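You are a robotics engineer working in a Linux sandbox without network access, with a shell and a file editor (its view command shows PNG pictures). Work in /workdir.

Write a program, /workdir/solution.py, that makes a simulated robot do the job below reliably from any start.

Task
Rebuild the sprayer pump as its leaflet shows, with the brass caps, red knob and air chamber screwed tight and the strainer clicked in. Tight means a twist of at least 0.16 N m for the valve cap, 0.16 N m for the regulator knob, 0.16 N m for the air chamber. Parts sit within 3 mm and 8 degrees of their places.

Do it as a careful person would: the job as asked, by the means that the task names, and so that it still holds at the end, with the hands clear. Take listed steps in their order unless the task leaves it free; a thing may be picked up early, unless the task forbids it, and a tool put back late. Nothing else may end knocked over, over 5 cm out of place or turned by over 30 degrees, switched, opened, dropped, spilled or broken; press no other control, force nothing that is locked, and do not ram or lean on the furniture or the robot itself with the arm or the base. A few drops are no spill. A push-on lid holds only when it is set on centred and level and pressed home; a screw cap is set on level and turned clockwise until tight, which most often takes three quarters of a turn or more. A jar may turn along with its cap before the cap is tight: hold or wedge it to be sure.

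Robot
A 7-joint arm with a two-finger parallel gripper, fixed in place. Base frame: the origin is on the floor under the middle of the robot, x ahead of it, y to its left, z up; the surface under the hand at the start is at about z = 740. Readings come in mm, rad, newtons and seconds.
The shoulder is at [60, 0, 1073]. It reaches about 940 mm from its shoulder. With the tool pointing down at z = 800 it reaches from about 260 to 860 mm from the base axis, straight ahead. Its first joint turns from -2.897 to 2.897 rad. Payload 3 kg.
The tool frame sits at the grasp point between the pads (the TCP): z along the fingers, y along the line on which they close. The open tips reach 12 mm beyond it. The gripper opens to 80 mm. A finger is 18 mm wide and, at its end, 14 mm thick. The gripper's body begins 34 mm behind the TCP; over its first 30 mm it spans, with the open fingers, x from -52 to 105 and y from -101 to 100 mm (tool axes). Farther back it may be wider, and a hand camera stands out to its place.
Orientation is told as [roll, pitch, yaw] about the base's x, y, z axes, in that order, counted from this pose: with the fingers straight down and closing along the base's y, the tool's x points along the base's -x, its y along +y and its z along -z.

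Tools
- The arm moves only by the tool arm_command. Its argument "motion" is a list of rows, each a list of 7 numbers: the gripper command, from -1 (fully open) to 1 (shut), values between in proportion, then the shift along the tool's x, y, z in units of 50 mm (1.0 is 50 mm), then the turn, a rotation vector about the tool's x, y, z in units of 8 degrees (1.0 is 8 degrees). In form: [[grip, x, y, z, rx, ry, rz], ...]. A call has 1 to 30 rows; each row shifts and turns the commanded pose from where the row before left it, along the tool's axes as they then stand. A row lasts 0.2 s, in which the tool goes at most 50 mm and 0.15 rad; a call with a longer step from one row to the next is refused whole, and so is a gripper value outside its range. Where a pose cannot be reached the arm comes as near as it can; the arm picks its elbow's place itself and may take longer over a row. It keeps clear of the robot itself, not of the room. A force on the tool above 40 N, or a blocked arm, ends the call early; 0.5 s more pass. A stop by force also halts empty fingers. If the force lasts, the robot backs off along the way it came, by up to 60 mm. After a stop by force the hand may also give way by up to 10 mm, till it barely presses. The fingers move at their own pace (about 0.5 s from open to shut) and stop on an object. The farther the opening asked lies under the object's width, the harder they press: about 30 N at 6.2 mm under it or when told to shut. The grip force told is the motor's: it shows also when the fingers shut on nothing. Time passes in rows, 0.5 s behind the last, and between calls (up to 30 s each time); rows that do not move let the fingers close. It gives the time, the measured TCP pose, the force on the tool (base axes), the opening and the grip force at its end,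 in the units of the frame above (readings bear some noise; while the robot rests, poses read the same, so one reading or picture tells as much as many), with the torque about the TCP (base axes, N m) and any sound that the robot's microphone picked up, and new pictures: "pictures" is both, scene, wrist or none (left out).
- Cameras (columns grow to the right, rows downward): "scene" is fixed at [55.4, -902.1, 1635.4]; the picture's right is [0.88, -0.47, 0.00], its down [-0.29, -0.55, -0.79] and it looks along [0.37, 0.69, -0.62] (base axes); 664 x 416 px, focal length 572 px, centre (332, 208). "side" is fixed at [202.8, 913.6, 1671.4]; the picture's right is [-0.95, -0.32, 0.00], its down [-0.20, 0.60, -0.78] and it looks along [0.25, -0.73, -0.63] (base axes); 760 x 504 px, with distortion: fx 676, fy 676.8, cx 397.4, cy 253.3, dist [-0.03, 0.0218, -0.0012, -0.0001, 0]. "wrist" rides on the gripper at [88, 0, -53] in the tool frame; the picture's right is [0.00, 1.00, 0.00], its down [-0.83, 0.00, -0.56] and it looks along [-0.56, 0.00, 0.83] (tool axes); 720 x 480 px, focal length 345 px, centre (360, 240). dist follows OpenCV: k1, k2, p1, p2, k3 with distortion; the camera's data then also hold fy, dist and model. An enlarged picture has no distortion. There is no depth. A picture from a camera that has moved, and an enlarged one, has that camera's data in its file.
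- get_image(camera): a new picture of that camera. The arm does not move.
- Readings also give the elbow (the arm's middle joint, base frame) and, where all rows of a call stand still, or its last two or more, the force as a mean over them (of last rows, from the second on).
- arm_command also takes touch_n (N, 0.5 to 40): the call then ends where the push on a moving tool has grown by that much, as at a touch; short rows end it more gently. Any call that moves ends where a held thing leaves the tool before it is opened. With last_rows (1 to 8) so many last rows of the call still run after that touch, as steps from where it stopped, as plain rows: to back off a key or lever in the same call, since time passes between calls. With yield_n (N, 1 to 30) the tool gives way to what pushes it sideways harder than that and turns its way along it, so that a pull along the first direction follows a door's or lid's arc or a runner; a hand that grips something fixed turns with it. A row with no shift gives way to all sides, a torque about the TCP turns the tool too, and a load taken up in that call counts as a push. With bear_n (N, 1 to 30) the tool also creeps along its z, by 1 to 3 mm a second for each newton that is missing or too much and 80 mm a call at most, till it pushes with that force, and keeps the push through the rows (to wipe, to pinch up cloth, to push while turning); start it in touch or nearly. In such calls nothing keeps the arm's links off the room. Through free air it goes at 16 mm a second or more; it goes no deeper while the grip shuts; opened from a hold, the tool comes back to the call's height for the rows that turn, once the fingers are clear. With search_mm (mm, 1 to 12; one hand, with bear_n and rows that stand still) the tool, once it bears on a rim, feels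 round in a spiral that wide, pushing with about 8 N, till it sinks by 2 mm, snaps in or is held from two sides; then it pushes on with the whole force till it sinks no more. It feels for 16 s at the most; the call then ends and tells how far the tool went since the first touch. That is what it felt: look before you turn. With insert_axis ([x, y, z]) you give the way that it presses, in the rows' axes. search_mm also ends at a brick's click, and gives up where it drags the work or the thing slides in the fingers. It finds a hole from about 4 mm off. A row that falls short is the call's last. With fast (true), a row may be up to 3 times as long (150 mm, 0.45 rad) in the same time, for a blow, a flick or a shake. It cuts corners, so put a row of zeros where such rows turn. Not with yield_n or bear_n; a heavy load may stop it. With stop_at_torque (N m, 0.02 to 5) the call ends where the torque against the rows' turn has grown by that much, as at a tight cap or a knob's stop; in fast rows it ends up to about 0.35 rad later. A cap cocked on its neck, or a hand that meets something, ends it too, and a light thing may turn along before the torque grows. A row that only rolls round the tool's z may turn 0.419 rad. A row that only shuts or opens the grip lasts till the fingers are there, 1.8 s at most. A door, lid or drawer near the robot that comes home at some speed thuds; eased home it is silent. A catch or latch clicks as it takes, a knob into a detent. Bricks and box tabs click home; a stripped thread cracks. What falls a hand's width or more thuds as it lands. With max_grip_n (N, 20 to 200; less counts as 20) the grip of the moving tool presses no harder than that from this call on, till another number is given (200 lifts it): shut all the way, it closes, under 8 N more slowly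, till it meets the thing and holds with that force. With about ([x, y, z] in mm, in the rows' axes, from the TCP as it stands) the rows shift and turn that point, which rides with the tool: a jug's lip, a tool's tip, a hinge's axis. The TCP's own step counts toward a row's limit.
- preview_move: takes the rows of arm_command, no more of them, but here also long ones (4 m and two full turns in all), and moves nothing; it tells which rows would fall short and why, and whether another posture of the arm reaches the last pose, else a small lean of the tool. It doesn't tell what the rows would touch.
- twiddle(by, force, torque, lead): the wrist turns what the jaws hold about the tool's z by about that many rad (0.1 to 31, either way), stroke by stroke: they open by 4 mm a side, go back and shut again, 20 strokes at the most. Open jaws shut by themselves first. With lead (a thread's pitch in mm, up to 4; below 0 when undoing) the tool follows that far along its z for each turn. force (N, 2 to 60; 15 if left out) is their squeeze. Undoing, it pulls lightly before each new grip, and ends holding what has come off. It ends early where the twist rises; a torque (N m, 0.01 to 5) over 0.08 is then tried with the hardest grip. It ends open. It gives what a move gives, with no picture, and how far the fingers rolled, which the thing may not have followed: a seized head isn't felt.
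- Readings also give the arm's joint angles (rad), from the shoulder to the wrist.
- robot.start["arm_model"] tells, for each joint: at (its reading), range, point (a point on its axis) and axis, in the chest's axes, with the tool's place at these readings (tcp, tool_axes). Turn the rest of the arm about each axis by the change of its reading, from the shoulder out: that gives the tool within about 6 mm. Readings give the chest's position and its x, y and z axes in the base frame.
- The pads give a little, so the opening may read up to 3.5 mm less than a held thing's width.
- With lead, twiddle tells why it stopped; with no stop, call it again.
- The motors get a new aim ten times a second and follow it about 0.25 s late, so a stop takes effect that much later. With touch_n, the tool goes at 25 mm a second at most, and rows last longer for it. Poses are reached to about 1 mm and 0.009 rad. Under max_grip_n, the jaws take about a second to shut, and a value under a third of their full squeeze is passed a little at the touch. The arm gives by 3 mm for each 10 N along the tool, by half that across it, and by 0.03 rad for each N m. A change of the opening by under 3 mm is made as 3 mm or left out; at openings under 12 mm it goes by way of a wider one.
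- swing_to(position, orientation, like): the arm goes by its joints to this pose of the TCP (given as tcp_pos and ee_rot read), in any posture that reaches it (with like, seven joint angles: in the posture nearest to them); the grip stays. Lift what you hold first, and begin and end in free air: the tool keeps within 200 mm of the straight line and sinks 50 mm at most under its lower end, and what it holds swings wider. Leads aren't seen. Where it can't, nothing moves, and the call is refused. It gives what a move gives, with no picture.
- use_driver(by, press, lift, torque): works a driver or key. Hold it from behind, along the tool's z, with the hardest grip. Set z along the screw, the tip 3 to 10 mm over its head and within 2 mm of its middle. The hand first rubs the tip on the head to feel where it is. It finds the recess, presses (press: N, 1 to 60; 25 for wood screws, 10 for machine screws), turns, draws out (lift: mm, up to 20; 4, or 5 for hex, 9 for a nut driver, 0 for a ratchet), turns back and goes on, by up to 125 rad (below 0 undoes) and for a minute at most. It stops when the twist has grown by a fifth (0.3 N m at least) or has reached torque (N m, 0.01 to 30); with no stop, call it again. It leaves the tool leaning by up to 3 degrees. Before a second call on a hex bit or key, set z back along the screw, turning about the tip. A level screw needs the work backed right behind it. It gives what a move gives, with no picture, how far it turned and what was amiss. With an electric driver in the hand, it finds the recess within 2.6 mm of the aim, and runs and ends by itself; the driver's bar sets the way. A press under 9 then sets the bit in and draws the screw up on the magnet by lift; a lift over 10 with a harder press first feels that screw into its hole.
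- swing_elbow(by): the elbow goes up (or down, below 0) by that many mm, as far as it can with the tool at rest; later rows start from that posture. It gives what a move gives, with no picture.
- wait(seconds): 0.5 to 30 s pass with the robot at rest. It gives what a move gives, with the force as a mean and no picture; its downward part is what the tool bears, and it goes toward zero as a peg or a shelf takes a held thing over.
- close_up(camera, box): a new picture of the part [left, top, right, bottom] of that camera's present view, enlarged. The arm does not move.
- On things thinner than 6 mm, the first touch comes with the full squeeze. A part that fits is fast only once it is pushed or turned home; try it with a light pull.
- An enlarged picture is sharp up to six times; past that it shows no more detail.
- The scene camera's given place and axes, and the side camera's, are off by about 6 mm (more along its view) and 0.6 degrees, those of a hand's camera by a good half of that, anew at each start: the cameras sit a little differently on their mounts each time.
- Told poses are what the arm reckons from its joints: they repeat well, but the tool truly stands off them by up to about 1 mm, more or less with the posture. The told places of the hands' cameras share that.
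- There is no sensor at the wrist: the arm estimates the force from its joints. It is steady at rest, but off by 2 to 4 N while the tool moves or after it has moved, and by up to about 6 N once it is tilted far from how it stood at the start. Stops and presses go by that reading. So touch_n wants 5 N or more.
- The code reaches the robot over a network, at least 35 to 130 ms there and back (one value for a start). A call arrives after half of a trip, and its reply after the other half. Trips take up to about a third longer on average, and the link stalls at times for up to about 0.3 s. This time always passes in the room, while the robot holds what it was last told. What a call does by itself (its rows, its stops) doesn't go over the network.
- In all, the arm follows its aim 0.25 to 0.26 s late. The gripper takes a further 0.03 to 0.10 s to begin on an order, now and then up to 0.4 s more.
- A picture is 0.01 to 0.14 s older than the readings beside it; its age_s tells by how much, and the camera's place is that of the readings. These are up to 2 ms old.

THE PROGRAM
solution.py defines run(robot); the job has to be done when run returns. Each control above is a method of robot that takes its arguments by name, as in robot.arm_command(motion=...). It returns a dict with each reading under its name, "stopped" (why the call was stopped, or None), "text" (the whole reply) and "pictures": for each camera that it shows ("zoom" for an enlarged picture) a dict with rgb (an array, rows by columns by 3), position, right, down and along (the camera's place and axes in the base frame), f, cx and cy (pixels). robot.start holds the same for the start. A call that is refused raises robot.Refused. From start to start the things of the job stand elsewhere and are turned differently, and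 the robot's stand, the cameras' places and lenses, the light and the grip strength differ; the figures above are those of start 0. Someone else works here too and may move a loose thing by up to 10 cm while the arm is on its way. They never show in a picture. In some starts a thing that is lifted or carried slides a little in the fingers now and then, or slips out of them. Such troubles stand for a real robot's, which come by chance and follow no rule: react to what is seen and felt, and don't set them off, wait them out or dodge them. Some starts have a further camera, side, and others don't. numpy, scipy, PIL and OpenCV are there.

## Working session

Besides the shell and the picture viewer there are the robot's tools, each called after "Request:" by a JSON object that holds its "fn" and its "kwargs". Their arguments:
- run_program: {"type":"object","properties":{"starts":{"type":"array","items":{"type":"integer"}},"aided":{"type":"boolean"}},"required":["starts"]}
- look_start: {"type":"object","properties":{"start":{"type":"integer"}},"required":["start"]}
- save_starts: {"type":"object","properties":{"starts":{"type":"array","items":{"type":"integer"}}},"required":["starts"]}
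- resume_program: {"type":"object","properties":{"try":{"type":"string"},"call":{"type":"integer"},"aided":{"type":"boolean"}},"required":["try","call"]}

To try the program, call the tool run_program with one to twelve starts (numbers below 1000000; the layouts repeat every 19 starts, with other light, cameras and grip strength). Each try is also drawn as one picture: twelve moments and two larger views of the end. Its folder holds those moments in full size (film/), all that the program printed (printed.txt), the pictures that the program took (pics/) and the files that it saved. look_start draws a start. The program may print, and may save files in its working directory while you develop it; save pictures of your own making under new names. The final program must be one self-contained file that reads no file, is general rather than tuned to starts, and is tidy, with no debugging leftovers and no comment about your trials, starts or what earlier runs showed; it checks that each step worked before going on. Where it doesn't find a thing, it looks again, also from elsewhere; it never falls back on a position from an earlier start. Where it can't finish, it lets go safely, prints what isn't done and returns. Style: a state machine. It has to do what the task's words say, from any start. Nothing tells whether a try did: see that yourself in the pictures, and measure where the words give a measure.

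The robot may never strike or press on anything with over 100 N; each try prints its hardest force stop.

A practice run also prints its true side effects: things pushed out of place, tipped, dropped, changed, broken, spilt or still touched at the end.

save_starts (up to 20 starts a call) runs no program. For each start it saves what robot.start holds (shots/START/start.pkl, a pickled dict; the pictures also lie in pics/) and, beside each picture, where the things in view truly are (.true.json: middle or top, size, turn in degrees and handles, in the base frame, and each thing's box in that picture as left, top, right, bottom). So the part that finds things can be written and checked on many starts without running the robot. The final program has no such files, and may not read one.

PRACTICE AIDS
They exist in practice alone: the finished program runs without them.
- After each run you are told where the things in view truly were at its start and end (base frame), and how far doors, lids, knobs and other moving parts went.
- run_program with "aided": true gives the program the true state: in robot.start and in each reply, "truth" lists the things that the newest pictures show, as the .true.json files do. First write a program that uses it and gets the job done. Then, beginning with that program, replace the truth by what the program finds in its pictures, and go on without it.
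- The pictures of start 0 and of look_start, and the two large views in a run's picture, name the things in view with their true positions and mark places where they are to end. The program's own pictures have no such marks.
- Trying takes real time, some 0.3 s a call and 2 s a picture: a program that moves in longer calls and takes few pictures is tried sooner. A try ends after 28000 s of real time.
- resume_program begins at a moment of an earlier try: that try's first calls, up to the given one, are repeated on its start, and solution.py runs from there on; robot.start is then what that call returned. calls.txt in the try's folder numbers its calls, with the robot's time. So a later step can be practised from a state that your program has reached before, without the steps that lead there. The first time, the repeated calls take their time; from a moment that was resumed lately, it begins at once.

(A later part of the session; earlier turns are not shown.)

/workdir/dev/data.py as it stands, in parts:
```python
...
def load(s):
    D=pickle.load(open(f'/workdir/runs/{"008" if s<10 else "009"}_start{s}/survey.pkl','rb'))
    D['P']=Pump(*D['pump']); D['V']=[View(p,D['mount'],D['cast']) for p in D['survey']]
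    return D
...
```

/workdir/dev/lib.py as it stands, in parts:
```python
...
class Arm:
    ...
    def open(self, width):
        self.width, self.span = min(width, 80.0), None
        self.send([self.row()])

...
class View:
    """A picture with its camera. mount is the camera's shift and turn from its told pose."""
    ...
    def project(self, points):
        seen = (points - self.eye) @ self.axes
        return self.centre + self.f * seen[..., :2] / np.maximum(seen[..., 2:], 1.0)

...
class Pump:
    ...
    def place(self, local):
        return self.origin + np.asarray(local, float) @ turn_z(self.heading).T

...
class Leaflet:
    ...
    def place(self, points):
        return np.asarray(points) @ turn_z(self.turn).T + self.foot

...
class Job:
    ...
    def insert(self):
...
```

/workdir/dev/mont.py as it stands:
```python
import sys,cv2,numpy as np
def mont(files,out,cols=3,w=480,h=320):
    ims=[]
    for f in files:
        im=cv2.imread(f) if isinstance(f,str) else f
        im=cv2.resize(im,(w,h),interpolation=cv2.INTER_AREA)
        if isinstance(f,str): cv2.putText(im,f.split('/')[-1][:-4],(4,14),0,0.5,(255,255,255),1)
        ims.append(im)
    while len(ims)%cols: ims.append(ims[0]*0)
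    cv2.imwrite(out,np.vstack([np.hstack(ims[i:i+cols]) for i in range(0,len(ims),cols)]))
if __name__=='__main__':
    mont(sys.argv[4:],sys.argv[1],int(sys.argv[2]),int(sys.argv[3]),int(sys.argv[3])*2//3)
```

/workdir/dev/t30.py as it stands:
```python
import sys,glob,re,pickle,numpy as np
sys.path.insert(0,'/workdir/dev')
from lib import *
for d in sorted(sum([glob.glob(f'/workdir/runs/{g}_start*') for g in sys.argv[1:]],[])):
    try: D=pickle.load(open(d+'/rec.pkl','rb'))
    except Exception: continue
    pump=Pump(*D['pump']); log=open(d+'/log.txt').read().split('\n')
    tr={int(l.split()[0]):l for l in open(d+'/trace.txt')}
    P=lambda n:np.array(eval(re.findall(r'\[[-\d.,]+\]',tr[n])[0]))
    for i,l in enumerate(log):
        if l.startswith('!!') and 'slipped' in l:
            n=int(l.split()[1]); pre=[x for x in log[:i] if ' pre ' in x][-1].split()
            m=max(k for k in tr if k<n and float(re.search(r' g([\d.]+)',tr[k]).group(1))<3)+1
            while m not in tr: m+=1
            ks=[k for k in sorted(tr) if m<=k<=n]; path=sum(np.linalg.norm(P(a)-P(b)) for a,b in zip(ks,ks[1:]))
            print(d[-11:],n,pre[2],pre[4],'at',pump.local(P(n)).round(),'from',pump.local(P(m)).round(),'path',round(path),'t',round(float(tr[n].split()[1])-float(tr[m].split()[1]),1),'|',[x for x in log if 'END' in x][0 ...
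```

Request:
{"fn": "run_program", "kwargs": {"starts": [71,72,73,74,75,76], "aided": true}}

```text
start 71: the program ran to its end; ended at 2386 s after 1386 calls; force stops 0; side effects: none; picture: runs/035_start71/film.png
truly, at the start (base frame, mm): valve seat middle [702.0, 326.0, 744.0], turned 23.0 degrees; valve ball middle [752.0, 413.0, 748.0], turned -99.0 degrees; valve seat middle [511.0, 198.0, 744.0], turned 79.0 degrees; valve ball middle [579.0, 96.0, 748.0], turned -35.0 degrees; valve seat middle [847.0, 316.0, 744.0], turned 66.0 degrees; valve ball middle [507.0, 379.0, 748.0], turned -69.0 degrees; valve seat middle [474.0, 439.0, 744.0], turned 154.0 degrees; valve ball middle [786.0, -14.0, 748.0], turned -166.0 degrees; valve cage middle [756.0, 308.0, 751.0], turned -124.0 degrees; valve cage middle [805.0, 349.0, 751.0], turned -93.0 degrees; valve cage middle [557.0, 172.0, 751.0], turned 179.0 degrees; regulator plunger middle [514.0, 9.0, 754.0], turned -58.0 degrees; regulator spring middle [754.0, 99.0, 751.0], turned 86.0 degrees; sealing ring middle [680.0, -135.0, 757.0], turned -90.0 degrees; valve cap middle [744.0, 190.0, 751.0], turned -176.0 degrees; valve cap middle [624.0, -286.0, 751.0], turned -57.0 degrees
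truly, at the end (base frame, mm): valve seat middle [630.0, 104.0, 766.0], turned 12.0 degrees; valve ball middle [698.0, 112.0, 776.0], turned -170.0 degrees; valve seat middle [630.0, 40.0, 766.0], turned 75.0 degrees; valve ball middle [630.0, -24.0, 776.0], turned 22.0 degrees; valve seat middle [698.0, 112.0, 766.0], turned 56.0 degrees; valve ball middle [630.0, 104.0, 776.0], turned -68.0 degrees; valve seat middle [630.0, -24.0, 766.0], turned 155.0 degrees; valve ball middle [630.0, 40.0, 776.0], turned 141.0 degrees; valve cage middle [630.0, 104.0, 782.0], turned -128.0 degrees; valve cage middle [630.0, -24.0, 782.0], turned -110.0 degrees; valve cage middle [631.0, 40.0, 782.0], turned 176.0 degrees; regulator plunger middle [698.0, 113.0, 798.0], turned -63.0 degrees; regulator spring middle [698.0, 114.0, 805.0], turned 89.0 degrees; sealing ring middle [697.0, 40.0, 777.0], turned 137.0 degrees; valve cap middle [630.0, 104.0, 786.0], turned -179.0 degrees; valve cap middle [630.0, 40.0, 786.0], turned -65.0 degrees
insert: the part has slipped out of the fingers
insert: the part has slipped out of the fingers
the fingers hold no regulator plunger
the fingers hold no regulator plunger
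the regulator plunger seems to have been moved
the regulator plunger is not where it was
insert: the part has slipped out of the fingers
insert: the part has slipped out of the fingers
the regulator knob is not where it was
choose: no regulator knob is in sight
the regulator knob is not at its port
insert: the part has slipped out of the fingers
rescue: the part has slipped out of the fingers
the fingers hold no sealing ring
the fingers hold no sealing ring
insert: the part has slipped out of the fingers

start 72: the program ran to its end; ended at 1082 s after 706 calls; force stops 0; side effects: pump ball2 on the floor; picture: runs/035_start72/film.png
truly, at the start (base frame, mm): valve seat middle [621.0, -277.0, 744.0], turned -56.0 degrees; valve ball middle [552.0, 115.0, 748.0], turned 169.0 degrees; valve seat middle [512.0, 161.0, 744.0], turned -114.0 degrees; valve ball middle [742.0, 57.0, 748.0], turned -86.0 degrees; valve seat middle [737.0, 211.0, 744.0], turned -71.0 degrees; valve ball middle [596.0, 200.0, 748.0], turned 60.0 degrees; valve seat middle [538.0, 314.0, 744.0], turned 32.0 degrees; valve ball middle [820.0, -50.0, 748.0], turned -114.0 degrees; valve cage middle [587.0, 251.0, 751.0], turned -132.0 degrees; valve cage middle [407.0, 137.0, 751.0], turned 88.0 degrees; valve cage middle [535.0, -24.0, 751.0], turned -25.0 degrees; regulator plunger middle [557.0, 96.0, 754.0], turned 56.0 degrees; regulator spring middle [716.0, 331.0, 751.0], turned -144.0 degrees; sealing ring middle [680.0, -235.0, 757.0], turned -90.0 degrees; valve cap middle [504.0, -131.0, 751.0], turned -163.0 degrees; valve cap middle [784.0, -293.0, 751.0], turned 12.0 degrees
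truly, at the end (base frame, mm): valve seat middle [698.0, 12.0, 766.0], turned -50.0 degrees; valve ball middle [630.0, 4.0, 776.0], turned 164.0 degrees; valve seat middle [630.0, -60.0, 766.0], turned -122.0 degrees; valve ball middle [630.0, -60.0, 776.0], turned -158.0 degrees; valve seat middle [630.0, 4.0, 766.0], turned -84.0 degrees; valve ball middle [251.0, 468.0, 8.0], turned 97.0 degrees; valve seat middle [630.0, -124.0, 766.0], turned 26.0 degrees; valve ball middle [630.0, -124.0, 776.0], turned -26.0 degrees; valve cage middle [587.0, 251.0, 751.0], turned -132.0 degrees; valve cage middle [407.0, 137.0, 751.0], turned 88.0 degrees; valve cage middle [535.0, -24.0, 751.0], turned -25.0 degrees; regulator plunger middle [557.0, 96.0, 754.0], turned 56.0 degrees; regulator spring middle [716.0, 331.0, 751.0], turned -144.0 degrees; sealing ring middle [680.0, -235.0, 757.0], turned -90.0 degrees; valve cap middle [504.0, -131.0, 751.0], turned -163.0 degrees; valve cap middle [784.0, -293.0, 751.0], turned 12.0 degrees
insert: the part has slipped out of the fingers
insert: the part has slipped out of the fingers
the valve ball is not at its port
choose: no valve ball is in sight
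the valve ball is not at its port
choose: no valve ball is in sight
the valve ball is not at its port
choose: no valve ball is in sight
the valve ball is not at its port
choose: no valve ball is in sight
the valve ball is not at its port
choose: no valve ball is in sight
the valve ball is not at its port
choose: no valve ball is in sight

start 73: the program ran to its end; ended at 1917 s after 1168 calls; force stops 1, the hardest at 40 N; side effects: none; picture: runs/035_start73/film.png
truly, at the start (base frame, mm): valve seat middle [691.0, 161.0, 744.0], turned -30.0 degrees; valve ball middle [515.0, 209.0, 748.0], turned 28.0 degrees; valve seat middle [762.0, 146.0, 744.0], turned -149.0 degrees; valve ball middle [745.0, 56.0, 748.0], turned -62.0 degrees; valve seat middle [563.0, 9.0, 744.0], turned 148.0 degrees; valve ball middle [535.0, 164.0, 748.0], turned -123.0 degrees; valve seat middle [706.0, 259.0, 744.0], turned -69.0 degrees; valve ball middle [605.0, 162.0, 748.0], turned -170.0 degrees; valve cage middle [771.0, 266.0, 751.0], turned -172.0 degrees; valve cage middle [745.0, 317.0, 751.0], turned 171.0 degrees; valve cage middle [765.0, 201.0, 751.0], turned -66.0 degrees; regulator plunger middle [797.0, 53.0, 754.0], turned 81.0 degrees; regulator spring middle [442.0, 219.0, 751.0], turned -109.0 degrees; sealing ring middle [680.0, -235.0, 757.0], turned -90.0 degrees; valve cap middle [508.0, -7.0, 751.0], turned 21.0 degrees; valve cap middle [577.0, -200.0, 751.0], turned -115.0 degrees
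truly, at the end (base frame, mm): valve seat middle [630.0, 4.0, 766.0], turned -28.0 degrees; valve ball middle [630.0, -124.0, 776.0], turned 11.0 degrees; valve seat middle [630.0, -124.0, 766.0], turned -155.0 degrees; valve ball middle [698.0, 12.0, 776.0], turned 154.0 degrees; valve seat middle [698.0, 12.0, 766.0], turned 138.0 degrees; valve ball middle [630.0, -60.0, 776.0], turned -129.0 degrees; valve seat middle [630.0, -60.0, 766.0], turned -92.0 degrees; valve ball middle [630.0, 4.0, 776.0], turned -175.0 degrees; valve cage middle [630.0, -59.0, 782.0], turned -179.0 degrees; valve cage middle [630.0, 4.0, 782.0], turned 166.0 degrees; valve cage middle [630.0, -124.0, 782.0], turned 23.0 degrees; regulator plunger middle [797.0, 53.0, 754.0], turned 81.0 degrees; regulator spring middle [442.0, 219.0, 751.0], turned -109.0 degrees; sealing ring middle [680.0, -235.0, 757.0], turned -90.0 degrees; valve cap middle [630.0, 4.0, 786.0], turned 22.0 degrees; valve cap middle [661.0, 383.0, 758.0], turned -121.0 degrees
insert: the part has slipped out of the fingers
insert: the part has slipped out of the fingers
insert: the part has slipped out of the fingers
insert: the part has slipped out of the fingers
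insert: the part has slipped out of the fingers
the valve cage is not at its port
insert: the part has slipped out of the fingers
the fingers hold no valve cap
the fingers hold no valve cap
the fingers hold no valve cap
choose: no valve cap is in sight
the valve cap is not at its port
the fingers hold no valve cap
the fingers hold no valve cap
the fingers hold no valve cap
choose: no valve cap is in sight
the valve cap is not at its port
the fingers hold no valve cap
the fingers hold no valve cap
the fingers hold no valve cap
choose: no valve cap is in sight
the valve cap is not at its port
the fingers hold no valve cap
the fingers hold no valve cap

start 74: the program ran to its end; ended at 1089 s after 722 calls; force stops 0; side effects: pump ball2 on the floor; picture: runs/035_start74/film.png
truly, at the start (base frame, mm): valve seat middle [536.0, 213.0, 744.0], turned 10.0 degrees; valve ball middle [779.0, 206.0, 748.0], turned 66.0 degrees; valve seat middle [565.0, -114.0, 744.0], turned -72.0 degrees; valve ball middle [563.0, 284.0, 748.0], turned 114.0 degrees; valve seat middle [709.0, 224.0, 744.0], turned -167.0 degrees; valve ball middle [569.0, -207.0, 748.0], turned 158.0 degrees; valve seat middle [532.0, -14.0, 744.0], turned 84.0 degrees; valve ball middle [826.0, 362.0, 748.0], turned 98.0 degrees; valve cage middle [642.0, 376.0, 751.0], turned 38.0 degrees; valve cage middle [776.0, 92.0, 751.0], turned -4.0 degrees; valve cage middle [428.0, 56.0, 751.0], turned -47.0 degrees; regulator plunger middle [755.0, -155.0, 754.0], turned -29.0 degrees; regulator spring middle [733.0, 287.0, 751.0], turned 95.0 degrees; sealing ring middle [680.0, -185.0, 757.0], turned -90.0 degrees; valve cap middle [785.0, -354.0, 751.0], turned -75.0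 degrees; valve cap middle [572.0, -353.0, 751.0], turned -93.0 degrees
truly, at the end (base frame, mm): valve seat middle [698.0, 62.0, 766.0], turned 2.0 degrees; valve ball middle [667.0, 435.0, 746.0], turned 61.0 degrees; valve seat middle [630.0, -74.0, 766.0], turned -49.0 degrees; valve ball middle [630.0, 54.0, 776.0], turned -79.0 degrees; valve seat middle [630.0, 54.0, 766.0], turned -180.0 degrees; valve ball middle [766.0, 297.0, 8.0], turned 48.0 degrees; valve ball middle [630.0, -10.0, 776.0], turned -144.0 degrees; valve cage middle [642.0, 376.0, 751.0], turned 38.0 degrees; valve cage middle [776.0, 92.0, 751.0], turned -4.0 degrees; valve cage middle [428.0, 56.0, 751.0], turned -47.0 degrees; regulator plunger middle [755.0, -155.0, 754.0], turned -29.0 degrees; regulator spring middle [733.0, 287.0, 751.0], turned 95.0 degrees; sealing ring middle [680.0, -185.0, 757.0], turned -90.0 degrees; valve cap middle [785.0, -354.0, 751.0], turned -75.0 degrees; valve cap middle [572.0, -353.0, 751.0], turned -93.0 degrees; valve cap middle [686.0, -261.0, 751.0], turned 177.0 degrees
insert: the part has slipped out of the fingers
the valve seat is not at its port
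insert: the part has slipped out of the fingers
insert: the part has slipped out of the fingers
choose: no valve ball is in sight
the valve ball is not at its port
choose: no valve ball is in sight
the valve ball is not at its port
choose: no valve ball is in sight
the valve ball is not at its port
choose: no valve ball is in sight
the valve ball is not at its port
choose: no valve ball is in sight
the valve ball is not at its port
choose: no valve ball is in sight

start 75: the program ran to its end; ended at 2378 s after 1420 calls; force stops 0; side effects: none; picture: runs/035_start75/film.png
truly, at the start (base frame, mm): valve seat middle [538.0, -155.0, 744.0], turned -10.0 degrees; valve ball middle [603.0, 174.0, 748.0], turned -47.0 degrees; valve seat middle [774.0, 57.0, 744.0], turned 98.0 degrees; valve ball middle [773.0, 271.0, 748.0], turned 166.0 degrees; valve seat middle [750.0, 252.0, 744.0], turned 72.0 degrees; valve ball middle [578.0, 3.0, 748.0], turned -123.0 degrees; valve seat middle [438.0, 209.0, 744.0], turned -95.0 degrees; valve ball middle [735.0, 209.0, 748.0], turned 33.0 degrees; valve cage middle [814.0, 242.0, 751.0], turned 22.0 degrees; valve cage middle [567.0, 109.0, 751.0], turned -47.0 degrees; valve cage middle [859.0, 246.0, 751.0], turned -4.0 degrees; regulator plunger middle [600.0, 287.0, 754.0], turned -162.0 degrees; regulator spring middle [591.0, 226.0, 751.0], turned -8.0 degrees; sealing ring middle [680.0, -285.0, 757.0], turned -90.0 degrees; valve cap middle [509.0, -63.0, 751.0], turned -169.0 degrees; valve cap middle [585.0, -485.0, 751.0], turned -165.0 degrees
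truly, at the end (base frame, mm): 
insert: the part has slipped out of the fingers
the valve cage seems to have been moved
the valve cage is not where it was
the valve cage is not where it was
insert: the part has slipped out of the fingers
the strainer is not at its port
the strainer is not where it was
insert: the part has slipped out of the fingers
insert: the part has slipped out of the fingers
the sealing ring is not at its port
choose: no sealing ring is in sight
the sealing ring is not at its port
choose: no sealing ring is in sight
the sealing ring is not at its port
choose: no sealing ring is in sight
the sealing ring is not at its port
choose: no sealing ring is in sight
the sealing ring is not at its port
choose: no sealing ring is in sight

start 76: the program ran to its end; ended at 2147 s after 1224 calls; force stops 2, the hardest at 42 N; side effects: none; picture: runs/035_start76/film.png
truly, at the start (base frame, mm): valve seat middle [767.0, -125.0, 744.0], turned 46.0 degrees; valve ball middle [550.0, 207.0, 748.0], turned 165.0 degrees; valve seat middle [826.0, 132.0, 744.0], turned 154.0 degrees; valve ball middle [587.0, 209.0, 748.0], turned -107.0 degrees; valve seat middle [747.0, -66.0, 744.0], turned 153.0 degrees; valve ball middle [572.0, 274.0, 748.0], turned -109.0 degrees; valve seat middle [775.0, 20.0, 744.0], turned -170.0 degrees; valve ball middle [541.0, 237.0, 748.0], turned -92.0 degrees; valve cage middle [421.0, 131.0, 751.0], turned 94.0 degrees; valve cage middle [700.0, 39.0, 751.0], turned 45.0 degrees; valve cage middle [410.0, -8.0, 751.0], turned -4.0 degrees; regulator plunger middle [779.0, 258.0, 754.0], turned -142.0 degrees; regulator spring middle [777.0, 125.0, 751.0], turned 44.0 degrees; sealing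 ring middle [680.0, -285.0, 757.0], turned -90.0 degrees; valve cap middle [491.0, -37.0, 751.0], turned -106.0 degrees; valve cap middle [774.0, -218.0, 751.0], turned -17.0 degrees
truly, at the end (base frame, mm): valve seat middle [630.0, -46.0, 766.0], turned 40.0 degrees; valve ball middle [698.0, -38.0, 776.0], turned 161.0 degrees; valve seat middle [698.0, -38.0, 766.0], turned 141.0 degrees; valve ball middle [630.0, -46.0, 776.0], turned -110.0 degrees; valve seat middle [630.0, -174.0, 766.0], turned 68.0 degrees; valve ball middle [630.0, -110.0, 776.0], turned 31.0 degrees; valve seat middle [630.0, -110.0, 766.0], turned -174.0 degrees; valve ball middle [630.0, -174.0, 776.0], turned -155.0 degrees; valve cage middle [631.0, -110.0, 782.0], turned 93.0 degrees; valve cage middle [630.0, -46.0, 782.0], turned 37.0 degrees; valve cage middle [630.0, -174.0, 782.0], turned -10.0 degrees; regulator plunger middle [698.0, -39.0, 798.0], turned -141.0 degrees; regulator spring middle [698.0, -40.0, 805.0], turned 39.0 degrees; sealing ring middle [698.0, -110.0, 777.0], turned 30.0 degrees; valve cap middle [630.0, -110.0, 786.0], turned -80.0 degrees; valve cap middle [630.0, -46.0, 786.0], turned -15.0 degrees
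insert: the part has slipped out of the fingers
the valve seat is not at its port
rescue: the part has slipped out of the fingers
the valve seat is not at its port
rescue: the part has slipped out of the fingers
insert: the part has slipped out of the fingers
the fingers hold no regulator plunger
the fingers hold no regulator plunger
the fingers hold no regulator plunger
insert: the part has slipped out of the fingers
the fingers hold no sealing ring
insert: the part has slipped out of the fingers
```

```bash
cd /workdir && for s in 71 72 73 74 75 76; do echo "== $s"; grep -E '^!!|END|INJECT|search|plan|landed|seized' runs/035_start$s/log.txt | cut -c1-120 | head -44; done; timeout 100 python dev/t30.py 028 030 031 032 | cut -c1-130
```

```text
== 71
INJECT #229 valve ball [16.0,-17.0,74.0]
!! 229 insert: the part has slipped out of the fingers
324s #243 ball search (1103,[12,-38,29]) truth[([-85,56,8],0),([12,-39,29],153)]
324s #243 ball plan at[7.0,-37.0,34.0] y-0.1 p0.0 w16 o20
341s #249 ball landed -0.6 z773.4 o19.9 F[-1.0,0.0,1.0]
345s #251 ball seized z793.6 o14.3 F[0.0,-0.0,-1.0]
!! 685 insert: the part has slipped out of the fingers
1180s #699 plunger search (639,[35,74,55]) truth[([-150,-30,14],0)]
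1180s #699 plunger plan at[39.0,78.0,68.0] y0.8 p0.1 w16 o20
1199s #705 plunger landed -0.2 z807.7 o20.4 F[-0.0,-0.0,0.0]
!! 706 the fingers hold no regulator plunger
1220s #720 plunger search (630,[35,74,55]) truth[([-150,-30,14],0)]
1220s #720 plunger plan at[37.0,80.0,69.0] y1.3 p0.2 w18 o23
1239s #726 plunger landed -1.3 z807.7 o22.7 F[0.0,0.0,-1.0]
!! 727 the fingers hold no regulator plunger
1261s #741 plunger search (626,[35,75,54]) truth[([-150,-30,14],0)]
1261s #741 plunger plan NONE
!! 751 the regulator plunger seems to have been moved
!! 755 the regulator plunger is not where it was
!! 838 insert: the part has slipped out of the fingers
INJECT #862 regulator knob [33.0,158.0,102.0]
!! 862 insert: the part has slipped out of the fingers
1465s #876 knob search (16108,[80,3,22]) truth[]
1465s #876 knob plan at[82.0,3.0,20.0] y-0.0 p0.2 w38 o50
1482s #881 knob landed -5.5 z754.6 o49.6 F[-0.0,1.0,-0.0]
1485s #883 knob seized z774.5 o38.4 F[-1.0,2.0,-2.0]
!! 912 the regulator knob is not where it was
1546s #923 knob search None truth[]
!! 965 choose: no regulator knob is in sight
!! 975 the regulator knob is not at its port
1649s #986 knob search None truth[]
INJECT #1129 sealing ring [25.0,-88.0,103.0]
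!! 1129 insert: the part has slipped out of the fingers
1951s #1143 ring search (1634,[15,-130,8]) truth[([17,-132,2],180)]
1951s #1143 ring plan at[2.0,-135.0,17.0] y-1.3 p0.1 w7 o15
1967s #1148 ring landed -3.4 z753.4 o15.1 F[-0.0,1.0,2.0]
!! 1150 rescue: the part has slipped out of the fingers
1991s #1164 ring search (1572,[22,-131,8]) truth[([25,-132,2],180)]
1991s #1164 ring plan at[8.0,-132.0,19.0] y-1.8 p0.7 w7 o19
2007s #1170 ring landed -1.8 z758.0 o18.9 F[1.0,2.0,1.0]
!! 1171 the fingers hold no sealing ring
2030s #1185 ring search (1552,[23,-131,8]) truth[([26,-132,2],180)]
2030s #1185 ring plan at[10.0,-128.0,18.0] y1.2 p-0.4 w7 o15
2050s #1191 ring landed -1.8 z756.4 o14.7 F[-0.0,-1.0,1.0]
== 72
INJECT #136 valve seat [5.0,-36.0,75.0]
!! 136 insert: the part has slipped out of the fingers
209s #150 seat search (1657,[0,-54,28]) truth[([1,-53,25],0)]
209s #150 seat plan at[0.0,-54.0,36.0] y-0.1 p0.0 w20 o28
225s #156 seat landed -2.6 z773.2 o27.7 F[4.0,-0.0,2.0]
229s #158 seat seized z793.0 o20.7 F[1.0,-1.0,0.0]
INJECT #212 valve ball [-39.0,98.0,75.0]
!! 212 insert: the part has slipped out of the fingers
!! 220 the valve ball is not at its port
320s #231 ball search None truth[([-112,176,8],123),([78,118,8],0),([156,11,8],85)]
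!! 405 choose: no valve ball is in sight
!! 412 the valve ball is not at its port
606s #423 ball search None truth[]
!! 464 choose: no valve ball is in sight
!! 472 the valve ball is not at its port
707s #483 ball search None truth[]
!! 524 choose: no valve ball is in sight
!! 532 the valve ball is not at its port
807s #543 ball search None truth[]
!! 584 choose: no valve ball is in sight
!! 592 the valve ball is not at its port
908s #603 ball search None truth[]
!! 644 choose: no valve ball is in sight
!! 652 the valve ball is not at its port
1008s #663 ball search None truth[]
!! 704 choose: no valve ball is in sight
END 13
== 73
INJECT #143 valve seat [-66.0,70.0,76.0]
!! 143 insert: the part has slipped out of the fingers
214s #157 seat search (808,[-68,66,11]) truth[([-74,66,4],0)]
214s #157 seat plan at[-75.0,66.0,18.0] y0.1 p-0.3 w19 o27
233s #163 seat landed -2.0 z756.4 o27.3 F[-2.0,1.0,1.0]
236s #165 seat seized z776.0 o20.5 F[-1.0,1.0,-1.0]
INJECT #279 valve ball [-90.0,99.0,65.0]
!! 279 insert: the part has slipped out of the fingers
385s #293 ball search (643,[-87,89,11]) truth[([-87,87,8],167),([81,115,8],0)]
385s #293 ball plan at[-87.0,89.0,16.0] y-0.2 p0.0 w16 o28
402s #299 ball landed -3.5 z753.2 o27.5 F[0.0,-0.0,1.0]
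405s #301 ball seized z774.3 o14.3 F[0.0,0.0,-1.0]
INJECT #358 valve ball [74.0,111.0,81.0]
!! 358 insert: the part has slipped out of the fingers
492s #372 ball search (755,[78,114,11]) truth[([78,112,8],0)]
492s #372 ball plan at[78.0,113.0,17.0] y0.3 p0.1 w16 o28
510s #378 ball landed -3.9 z753.6 o27.8 F[-0.0,1.0,1.0]
513s #380 ball seized z773.5 o14.3 F[0.0,1.0,-2.0]
INJECT #467 valve cage [24.0,111.0,94.0]
!! 467 insert: the part has slipped out of the fingers
662s #481 cage search (4588,[28,115,16]) truth[([28,113,16],103)]
662s #481 cage plan at[28.0,115.0,25.0] y1.6 p0.1 w23 o31
681s #487 cage landed -3.8 z761.6 o30.8 F[-3.0,0.0,3.0]
684s #489 cage seized z780.8 o20.8 F[-1.0,1.0,-2.0]
INJECT #565 valve cage [-38.0,-53.0,93.0]
!! 565 insert: the part has slipped out of the fingers
!! 575 the valve cage is not at its port
828s #586 cage search None truth[([-160,-121,11],0)]
INJECT #636 valve cap [-52.0,-8.0,84.0]
!! 636 insert: the part has slipped out of the fingers
909s #650 cap search (620,[34,73,57]) truth[([-156,52,11],0)]
909s #650 cap plan at[33.0,74.0,69.0] y0.8 p0.0 w16 o21
927s #656 cap landed -2.2 z807.3 o21.1 F[-1.0,1.0,0.0]
!! 657 the fingers hold no valve cap
949s #671 cap search (585,[33,73,58]) truth[([-156,52,11],0)]
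949s #671 cap plan at[34.0,82.0,70.0] y-1.1 p-0.4 w28 o36
965s #677 cap landed -3.0 z809.8 o35.6 F[-1.0,1.0,-1.0]
!! 678 the fingers hold no valve cap
987s #692 cap search (575,[34,73,57]) truth[([-156,52,11],0)]
987s #692 cap plan at[36.0,79.0,71.0] y1.3 p0.2 w19 o27
1005s #697 cap landed -4.2 z806.8 o27.0 F[-1.0,1.0,3.0]
!! 698 the fingers hold no valve cap
!! 886 choose: no valve cap is in sight
!! 896 the valve cap is not at its port
== 74
INJECT #113 valve seat [-36.0,-66.0,76.0]
!! 113 insert: the part has slipped out of the fingers
!! 121 the valve seat is not at its port
179s #132 seat search None truth[([-164,-151,4],0)]
INJECT #214 valve ball [-54.0,-22.0,75.0]
!! 214 insert: the part has slipped out of the fingers
294s #228 ball search None truth[]
INJECT #312 valve ball [6.0,58.0,83.0]
!! 312 insert: the part has slipped out of the fingers
450s #326 ball search None truth[]
!! 420 choose: no valve ball is in sight
!! 428 the valve ball is not at its port
614s #439 ball search None truth[]
!! 480 choose: no valve ball is in sight
!! 488 the valve ball is not at its port
714s #499 ball search None truth[]
!! 540 choose: no valve ball is in sight
!! 548 the valve ball is not at its port
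815s #559 ball search None truth[]
!! 600 choose: no valve ball is in sight
!! 608 the valve ball is not at its port
916s #619 ball search None truth[]
!! 660 choose: no valve ball is in sight
!! 668 the valve ball is not at its port
1016s #679 ball search None truth[]
!! 720 choose: no valve ball is in sight
END 14
== 75
INJECT #408 valve cage [-60.0,56.0,93.0]
!! 408 insert: the part has slipped out of the fingers
576s #422 cage search None truth[([-159,84,11],90)]
!! 497 the valve cage seems to have been moved
!! 501 the valve cage is not where it was
713s #512 cage search (1662,[-59,172,16]) truth[([-68,176,11],90)]
713s #512 cage plan at[-60.0,171.0,17.0] y-0.5 p0.0 w26 o38
729s #517 cage landed -4.0 z753.8 o38.1 F[0.0,-1.0,2.0]
733s #519 cage seized z774.0 o24.1 F[0.0,-1.0,-1.0]
!! 530 the valve cage is not where it was
762s #541 cage search None truth[([-102,184,11],90)]
INJECT #951 strainer [8.0,-105.0,102.0]
!! 951 insert: the part has slipped out of the fingers
!! 961 the strainer is not at its port
1662s #972 strainer search (14263,[39,-134,23]) truth[]
1662s #972 strainer plan at[39.0,-135.0,20.0] y-1.5 p0.1 w43 o55
1679s #977 strainer landed -5.0 z755.2 o54.8 F[-0.0,-3.0,0.0]
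1682s #979 strainer seized z775.7 o30.3 F[-1.0,-2.0,-1.0]
!! 990 the strainer is not where it was
INJECT #1071 sealing ring [21.0,-110.0,102.0]
!! 1071 insert: the part has slipped out of the fingers
1830s #1085 ring search (1648,[8,-136,8]) truth[([9,-139,6],169)]
1830s #1085 ring plan at[25.0,-136.0,17.0] y1.6 p-0.1 w7 o19
1850s #1090 ring landed -3.0 z754.0 o18.9 F[1.0,-2.0,0.0]
1854s #1092 ring seized z773.9 o6.3 F[0.0,-1.0,-1.0]
INJECT #1118 sealing ring [21.0,-31.0,102.0]
!! 1118 insert: the part has slipped out of the fingers
!! 1126 the sealing ring is not at its port
1912s #1137 ring search (945,[6,-28,25]) truth[]
1912s #1137 ring plan NONE
!! 1178 choose: no sealing ring is in sight
!! 1186 the sealing ring is not at its port
2011s #1197 ring search (974,[6,-28,25]) truth[]
2011s #1197 ring plan NONE
!! 1238 choose: no sealing ring is in sight
!! 1246 the sealing ring is not at its port
2109s #1257 ring search (949,[7,-28,25]) truth[]
2109s #1257 ring plan NONE
!! 1298 choose: no sealing ring is in sight
!! 1306 the sealing ring is not at its port
2207s #1317 ring search (992,[7,-28,25]) truth[]
2207s #1317 ring plan NONE
!! 1358 choose: no sealing ring is in sight
!! 1366 the sealing ring is not at its port
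== 76
INJECT #116 valve seat [-15.0,-46.0,79.0]
!! 116 insert: the part has slipped out of the fingers
!! 124 the valve seat is not at its port
206s #135 seat search (1486,[-5,-33,28]) truth[([-5,-33,25],0)]
206s #135 seat plan at[-5.0,-33.0,40.0] y0.0 p0.0 w20 o24
223s #141 seat landed 0.8 z781.2 o24.0 F[2.0,2.0,-0.0]
!! 143 rescue: the part has slipped out of the fingers
!! 151 the valve seat is not at its port
252s #162 seat search (1503,[-2,-32,28]) truth[([-2,-32,25],0)]
252s #162 seat plan at[-2.0,-32.0,40.0] y-1.5 p0.0 w20 o24
268s #168 seat landed 1.1 z781.3 o24.2 F[2.0,3.0,0.0]
!! 170 rescue: the part has slipped out of the fingers
292s #184 seat search (1480,[3,-33,28]) truth[([3,-34,25],0)]
292s #184 seat plan at[1.0,-35.0,38.0] y-2.4 p0.4 w20 o25
309s #190 seat landed -2.3 z777.5 o25.0 F[0.0,2.0,1.0]
312s #192 seat seized z798.1 o20.2 F[-1.0,3.0,-1.0]
INJECT #703 regulator plunger [61.0,170.0,80.0]
!! 703 insert: the part has slipped out of the fingers
1233s #717 plunger search (2019,[-81,-38,22]) truth[([78,181,14],0)]
1233s #717 plunger plan at[-83.0,-37.0,20.0] y-0.0 p-0.3 w33 o45
1246s #721 plunger landed 34.3 z794.9 o45.0 F[0.0,4.0,1.0]
!! 721 the fingers hold no regulator plunger
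1266s #735 plunger search (2546,[-82,-37,21]) truth[([78,181,14],0)]
1266s #735 plunger plan at[-86.0,-34.0,20.0] y0.5 p-0.3 w35 o43
1281s #740 plunger landed 30.0 z790.5 o43.0 F[-2.0,2.0,0.0]
!! 740 the fingers hold no regulator plunger
1301s #754 plunger search (153,[-75,-30,19]) truth[([78,181,14],0)]
1301s #754 plunger plan at[-82.0,-30.0,17.0] y-0.0 p-0.3 w20 o32
1314s #759 plunger landed 38.3 z795.6 o32.5 F[-0.0,0.0,1.0]
!! 759 the fingers hold no regulator plunger
INJECT #988 sealing ring [12.0,-164.0,93.0]
!! 988 insert: the part has slipped out of the fingers
1758s #1002 ring search (1921,[39,-132,8]) truth[]
1758s #1002 ring plan at[56.0,-135.0,15.0] y1.5 p-0.2 w7 o19
1778s #1008 ring landed -1.3 z754.0 o18.5 F[-2.0,1.0,1.0]
!! 1009 the fingers hold no sealing ring
1801s #1023 ring search (2377,[41,-129,9]) truth[([43,-129,5],170)]
1801s #1023 ring plan at[59.0,-125.0,17.0] y-1.1 p0.5 w7 o15
1818s #1029 ring landed -2.5 z754.9 o15.0 F[-3.0,0.0,4.0]
1821s #1031 ring seized z775.0 o6.0 F[-0.0,-0.0,-1.0]
INJECT #1059 sealing ring [-25.0,-119.0,95.0]
!! 1059 insert: the part has slipped out of the fingers
1877s #1073 ring search (1492,[60,-189,10]) truth[([71,-192,2],0)]
1877s #1073 ring plan at[61.0,-185.0,15.0] y-0.3 p0.0 w43 o55
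028_start19 484 cap FIT at [-250. -170.   67.] from [-251. -170.   18.] path 49 t 2.2 | END 0
028_start20 374 cage SHIFT at [188. 269.  67.] from [188. 270.  20.] path 47 t 2.2 | END 0
028_start20 687 strainer FIT at [ 28. -81. 106.] from [ -84. -255.   46.] path 257 t 4.4 | END 0
028_start26 691 spring SHIFT at [  2. 213.  64.] from [108. 264.  15.] path 167 t 3.5 | END 0
030_start31 386 cap FIT at [-35.  64.  85.] from [-139.  -13.   18.] path 180 t 3.8 | END 0
030_start41 599 plunger FIT at [-204.   -6.   75.] from [-204.   -6.   26.] path 49 t 2.3 | END 2
030_start41 656 spring FIT at [-27. 297.  69.] from [-46. 369.  20.] path 124 t 3.5 | END 2
030_start41 674 spring FIT at [-40. 344.  69.] from [-39. 345.  20.] path 49 t 2.1 | END 2
030_start41 828 ring FIT at [ 23. -89. 103.] from [  11. -191.   27.] path 155 t 3.8 | END 2
032_start59 539 cap FIT at [-34. -64.  84.] from [ -60. -181.   18.] path 169 t 4.4 | END 0
032_start60 585 cap FIT at [-34. -64.  84.] from [-134.  -80.   18.] path 153 t 4.0 | END 3
032_start61 776 chamber SHIFT at [  81. -325.   81.] from [  81. -325.   31.] path 50 t 2.6 | END 0
032_start61 813 chamber STAND at [-110. -160.   79.] from [-110. -160.   29.] path 50 t 2.7 | END 0
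032_start68 144 seat SHIFT at [-86. 170.  27.] from [239. 356.  17.] path 550 t 9.0 | END 2
032_start68 858 ring FIT at [ 28. -15. 102.] from [   8. -190.   28.] path 226 t 5.1 | END 2
```

```bash
cd /workdir && cat dev/rp.py && cat > dev/t40.py <<'EOF'
import sys; sys.path.insert(0,'/workdir/dev')
from rp import *
rows=[]
for a in sys.argv[1:]:
    d,n,x,y=a.split(':'); D=pickle.load(open(f'/workdir/runs/{d}/rec.pkl','rb')); S=[s for s in D['search'] if s['n']==int(n)][0]
    P=Pump(*D['pump']); r=D['rec'][0]; c=P.place((float(x),float(y),20)); ims=[]
    for p in S['pics']+S['before'][:1]:
        v=View(p,r['mount'],r['cast']); u=v.project(c)
        ims.append(cv2.resize(cv2.getRectSubPix(np.ascontiguousarray(np.asarray(p['rgb'])[:,:,::-1]),(170,170),(float(u[0]),float(u[1]))),(280,280),interpolation=cv2.INTER_CUBIC))
    rows.append(np.hstack(ims))
cv2.imwrite('/workdir/dev/o.png',np.vstack(rows))
EOF
python dev/t40.py 035_start76:717:-82:-37 035_start75:1137:6:-28; grep -E '^!!|END|INJECT|search|plan|landed|seized' runs/035_start76/log.txt | tail -8 | cut -c1-120
```

```text
"""helpers: pictures of a run"""
import sys,pickle,json,glob,cv2,numpy as np; sys.path.insert(0,'/workdir/dev')
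from lib import *
from mont import mont
class Run:
    def __init__(s,name):
        s.d=f'/workdir/runs/{name}'; s.D=pickle.load(open(s.d+'/rec.pkl','rb')); r=s.D['rec'][0]
        s.mount,s.cast=r['mount'],r['cast']; s.bench=Bench(Pump(*s.D['pump']),Leaflet(*s.D['leaflet']))
        s.files=sorted(glob.glob(s.d+'/pics/*.png'),key=lambda f:int(f.split('/')[-1].split('_')[0]))
    def view(s,f):
        j=json.load(open(f[:-4]+'.json')); j={k:np.array(v) if isinstance(v,list) else v for k,v in j.items()}
        j['rgb']=cv2.imread(f)[...,::-1]; return View(j,s.mount,s.cast)
def draw(im,v,p,c=(0,255,0)):
    for pts,_,_ in p.outline(v):
        for x in v.project(pts): cv2.circle(im,tuple(int(a) for a in x),1,c,-1)
    return im
def bgr(v): return np.ascontiguousarray(v.rgb[...,::-1]).astype(np.uint8)
1821s #1031 ring seized z775.0 o6.0 F[-0.0,-0.0,-1.0]
INJECT #1059 sealing ring [-25.0,-119.0,95.0]
!! 1059 insert: the part has slipped out of the fingers
1877s #1073 ring search (1492,[60,-189,10]) truth[([71,-192,2],0)]
1877s #1073 ring plan at[61.0,-185.0,15.0] y-0.3 p0.0 w43 o55
1893s #1079 ring landed -2.9 z752.5 o55.0 F[-0.0,-0.0,5.0]
1896s #1081 ring seized z772.0 o16.0 F[0.0,1.0,0.0]
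END 0
```

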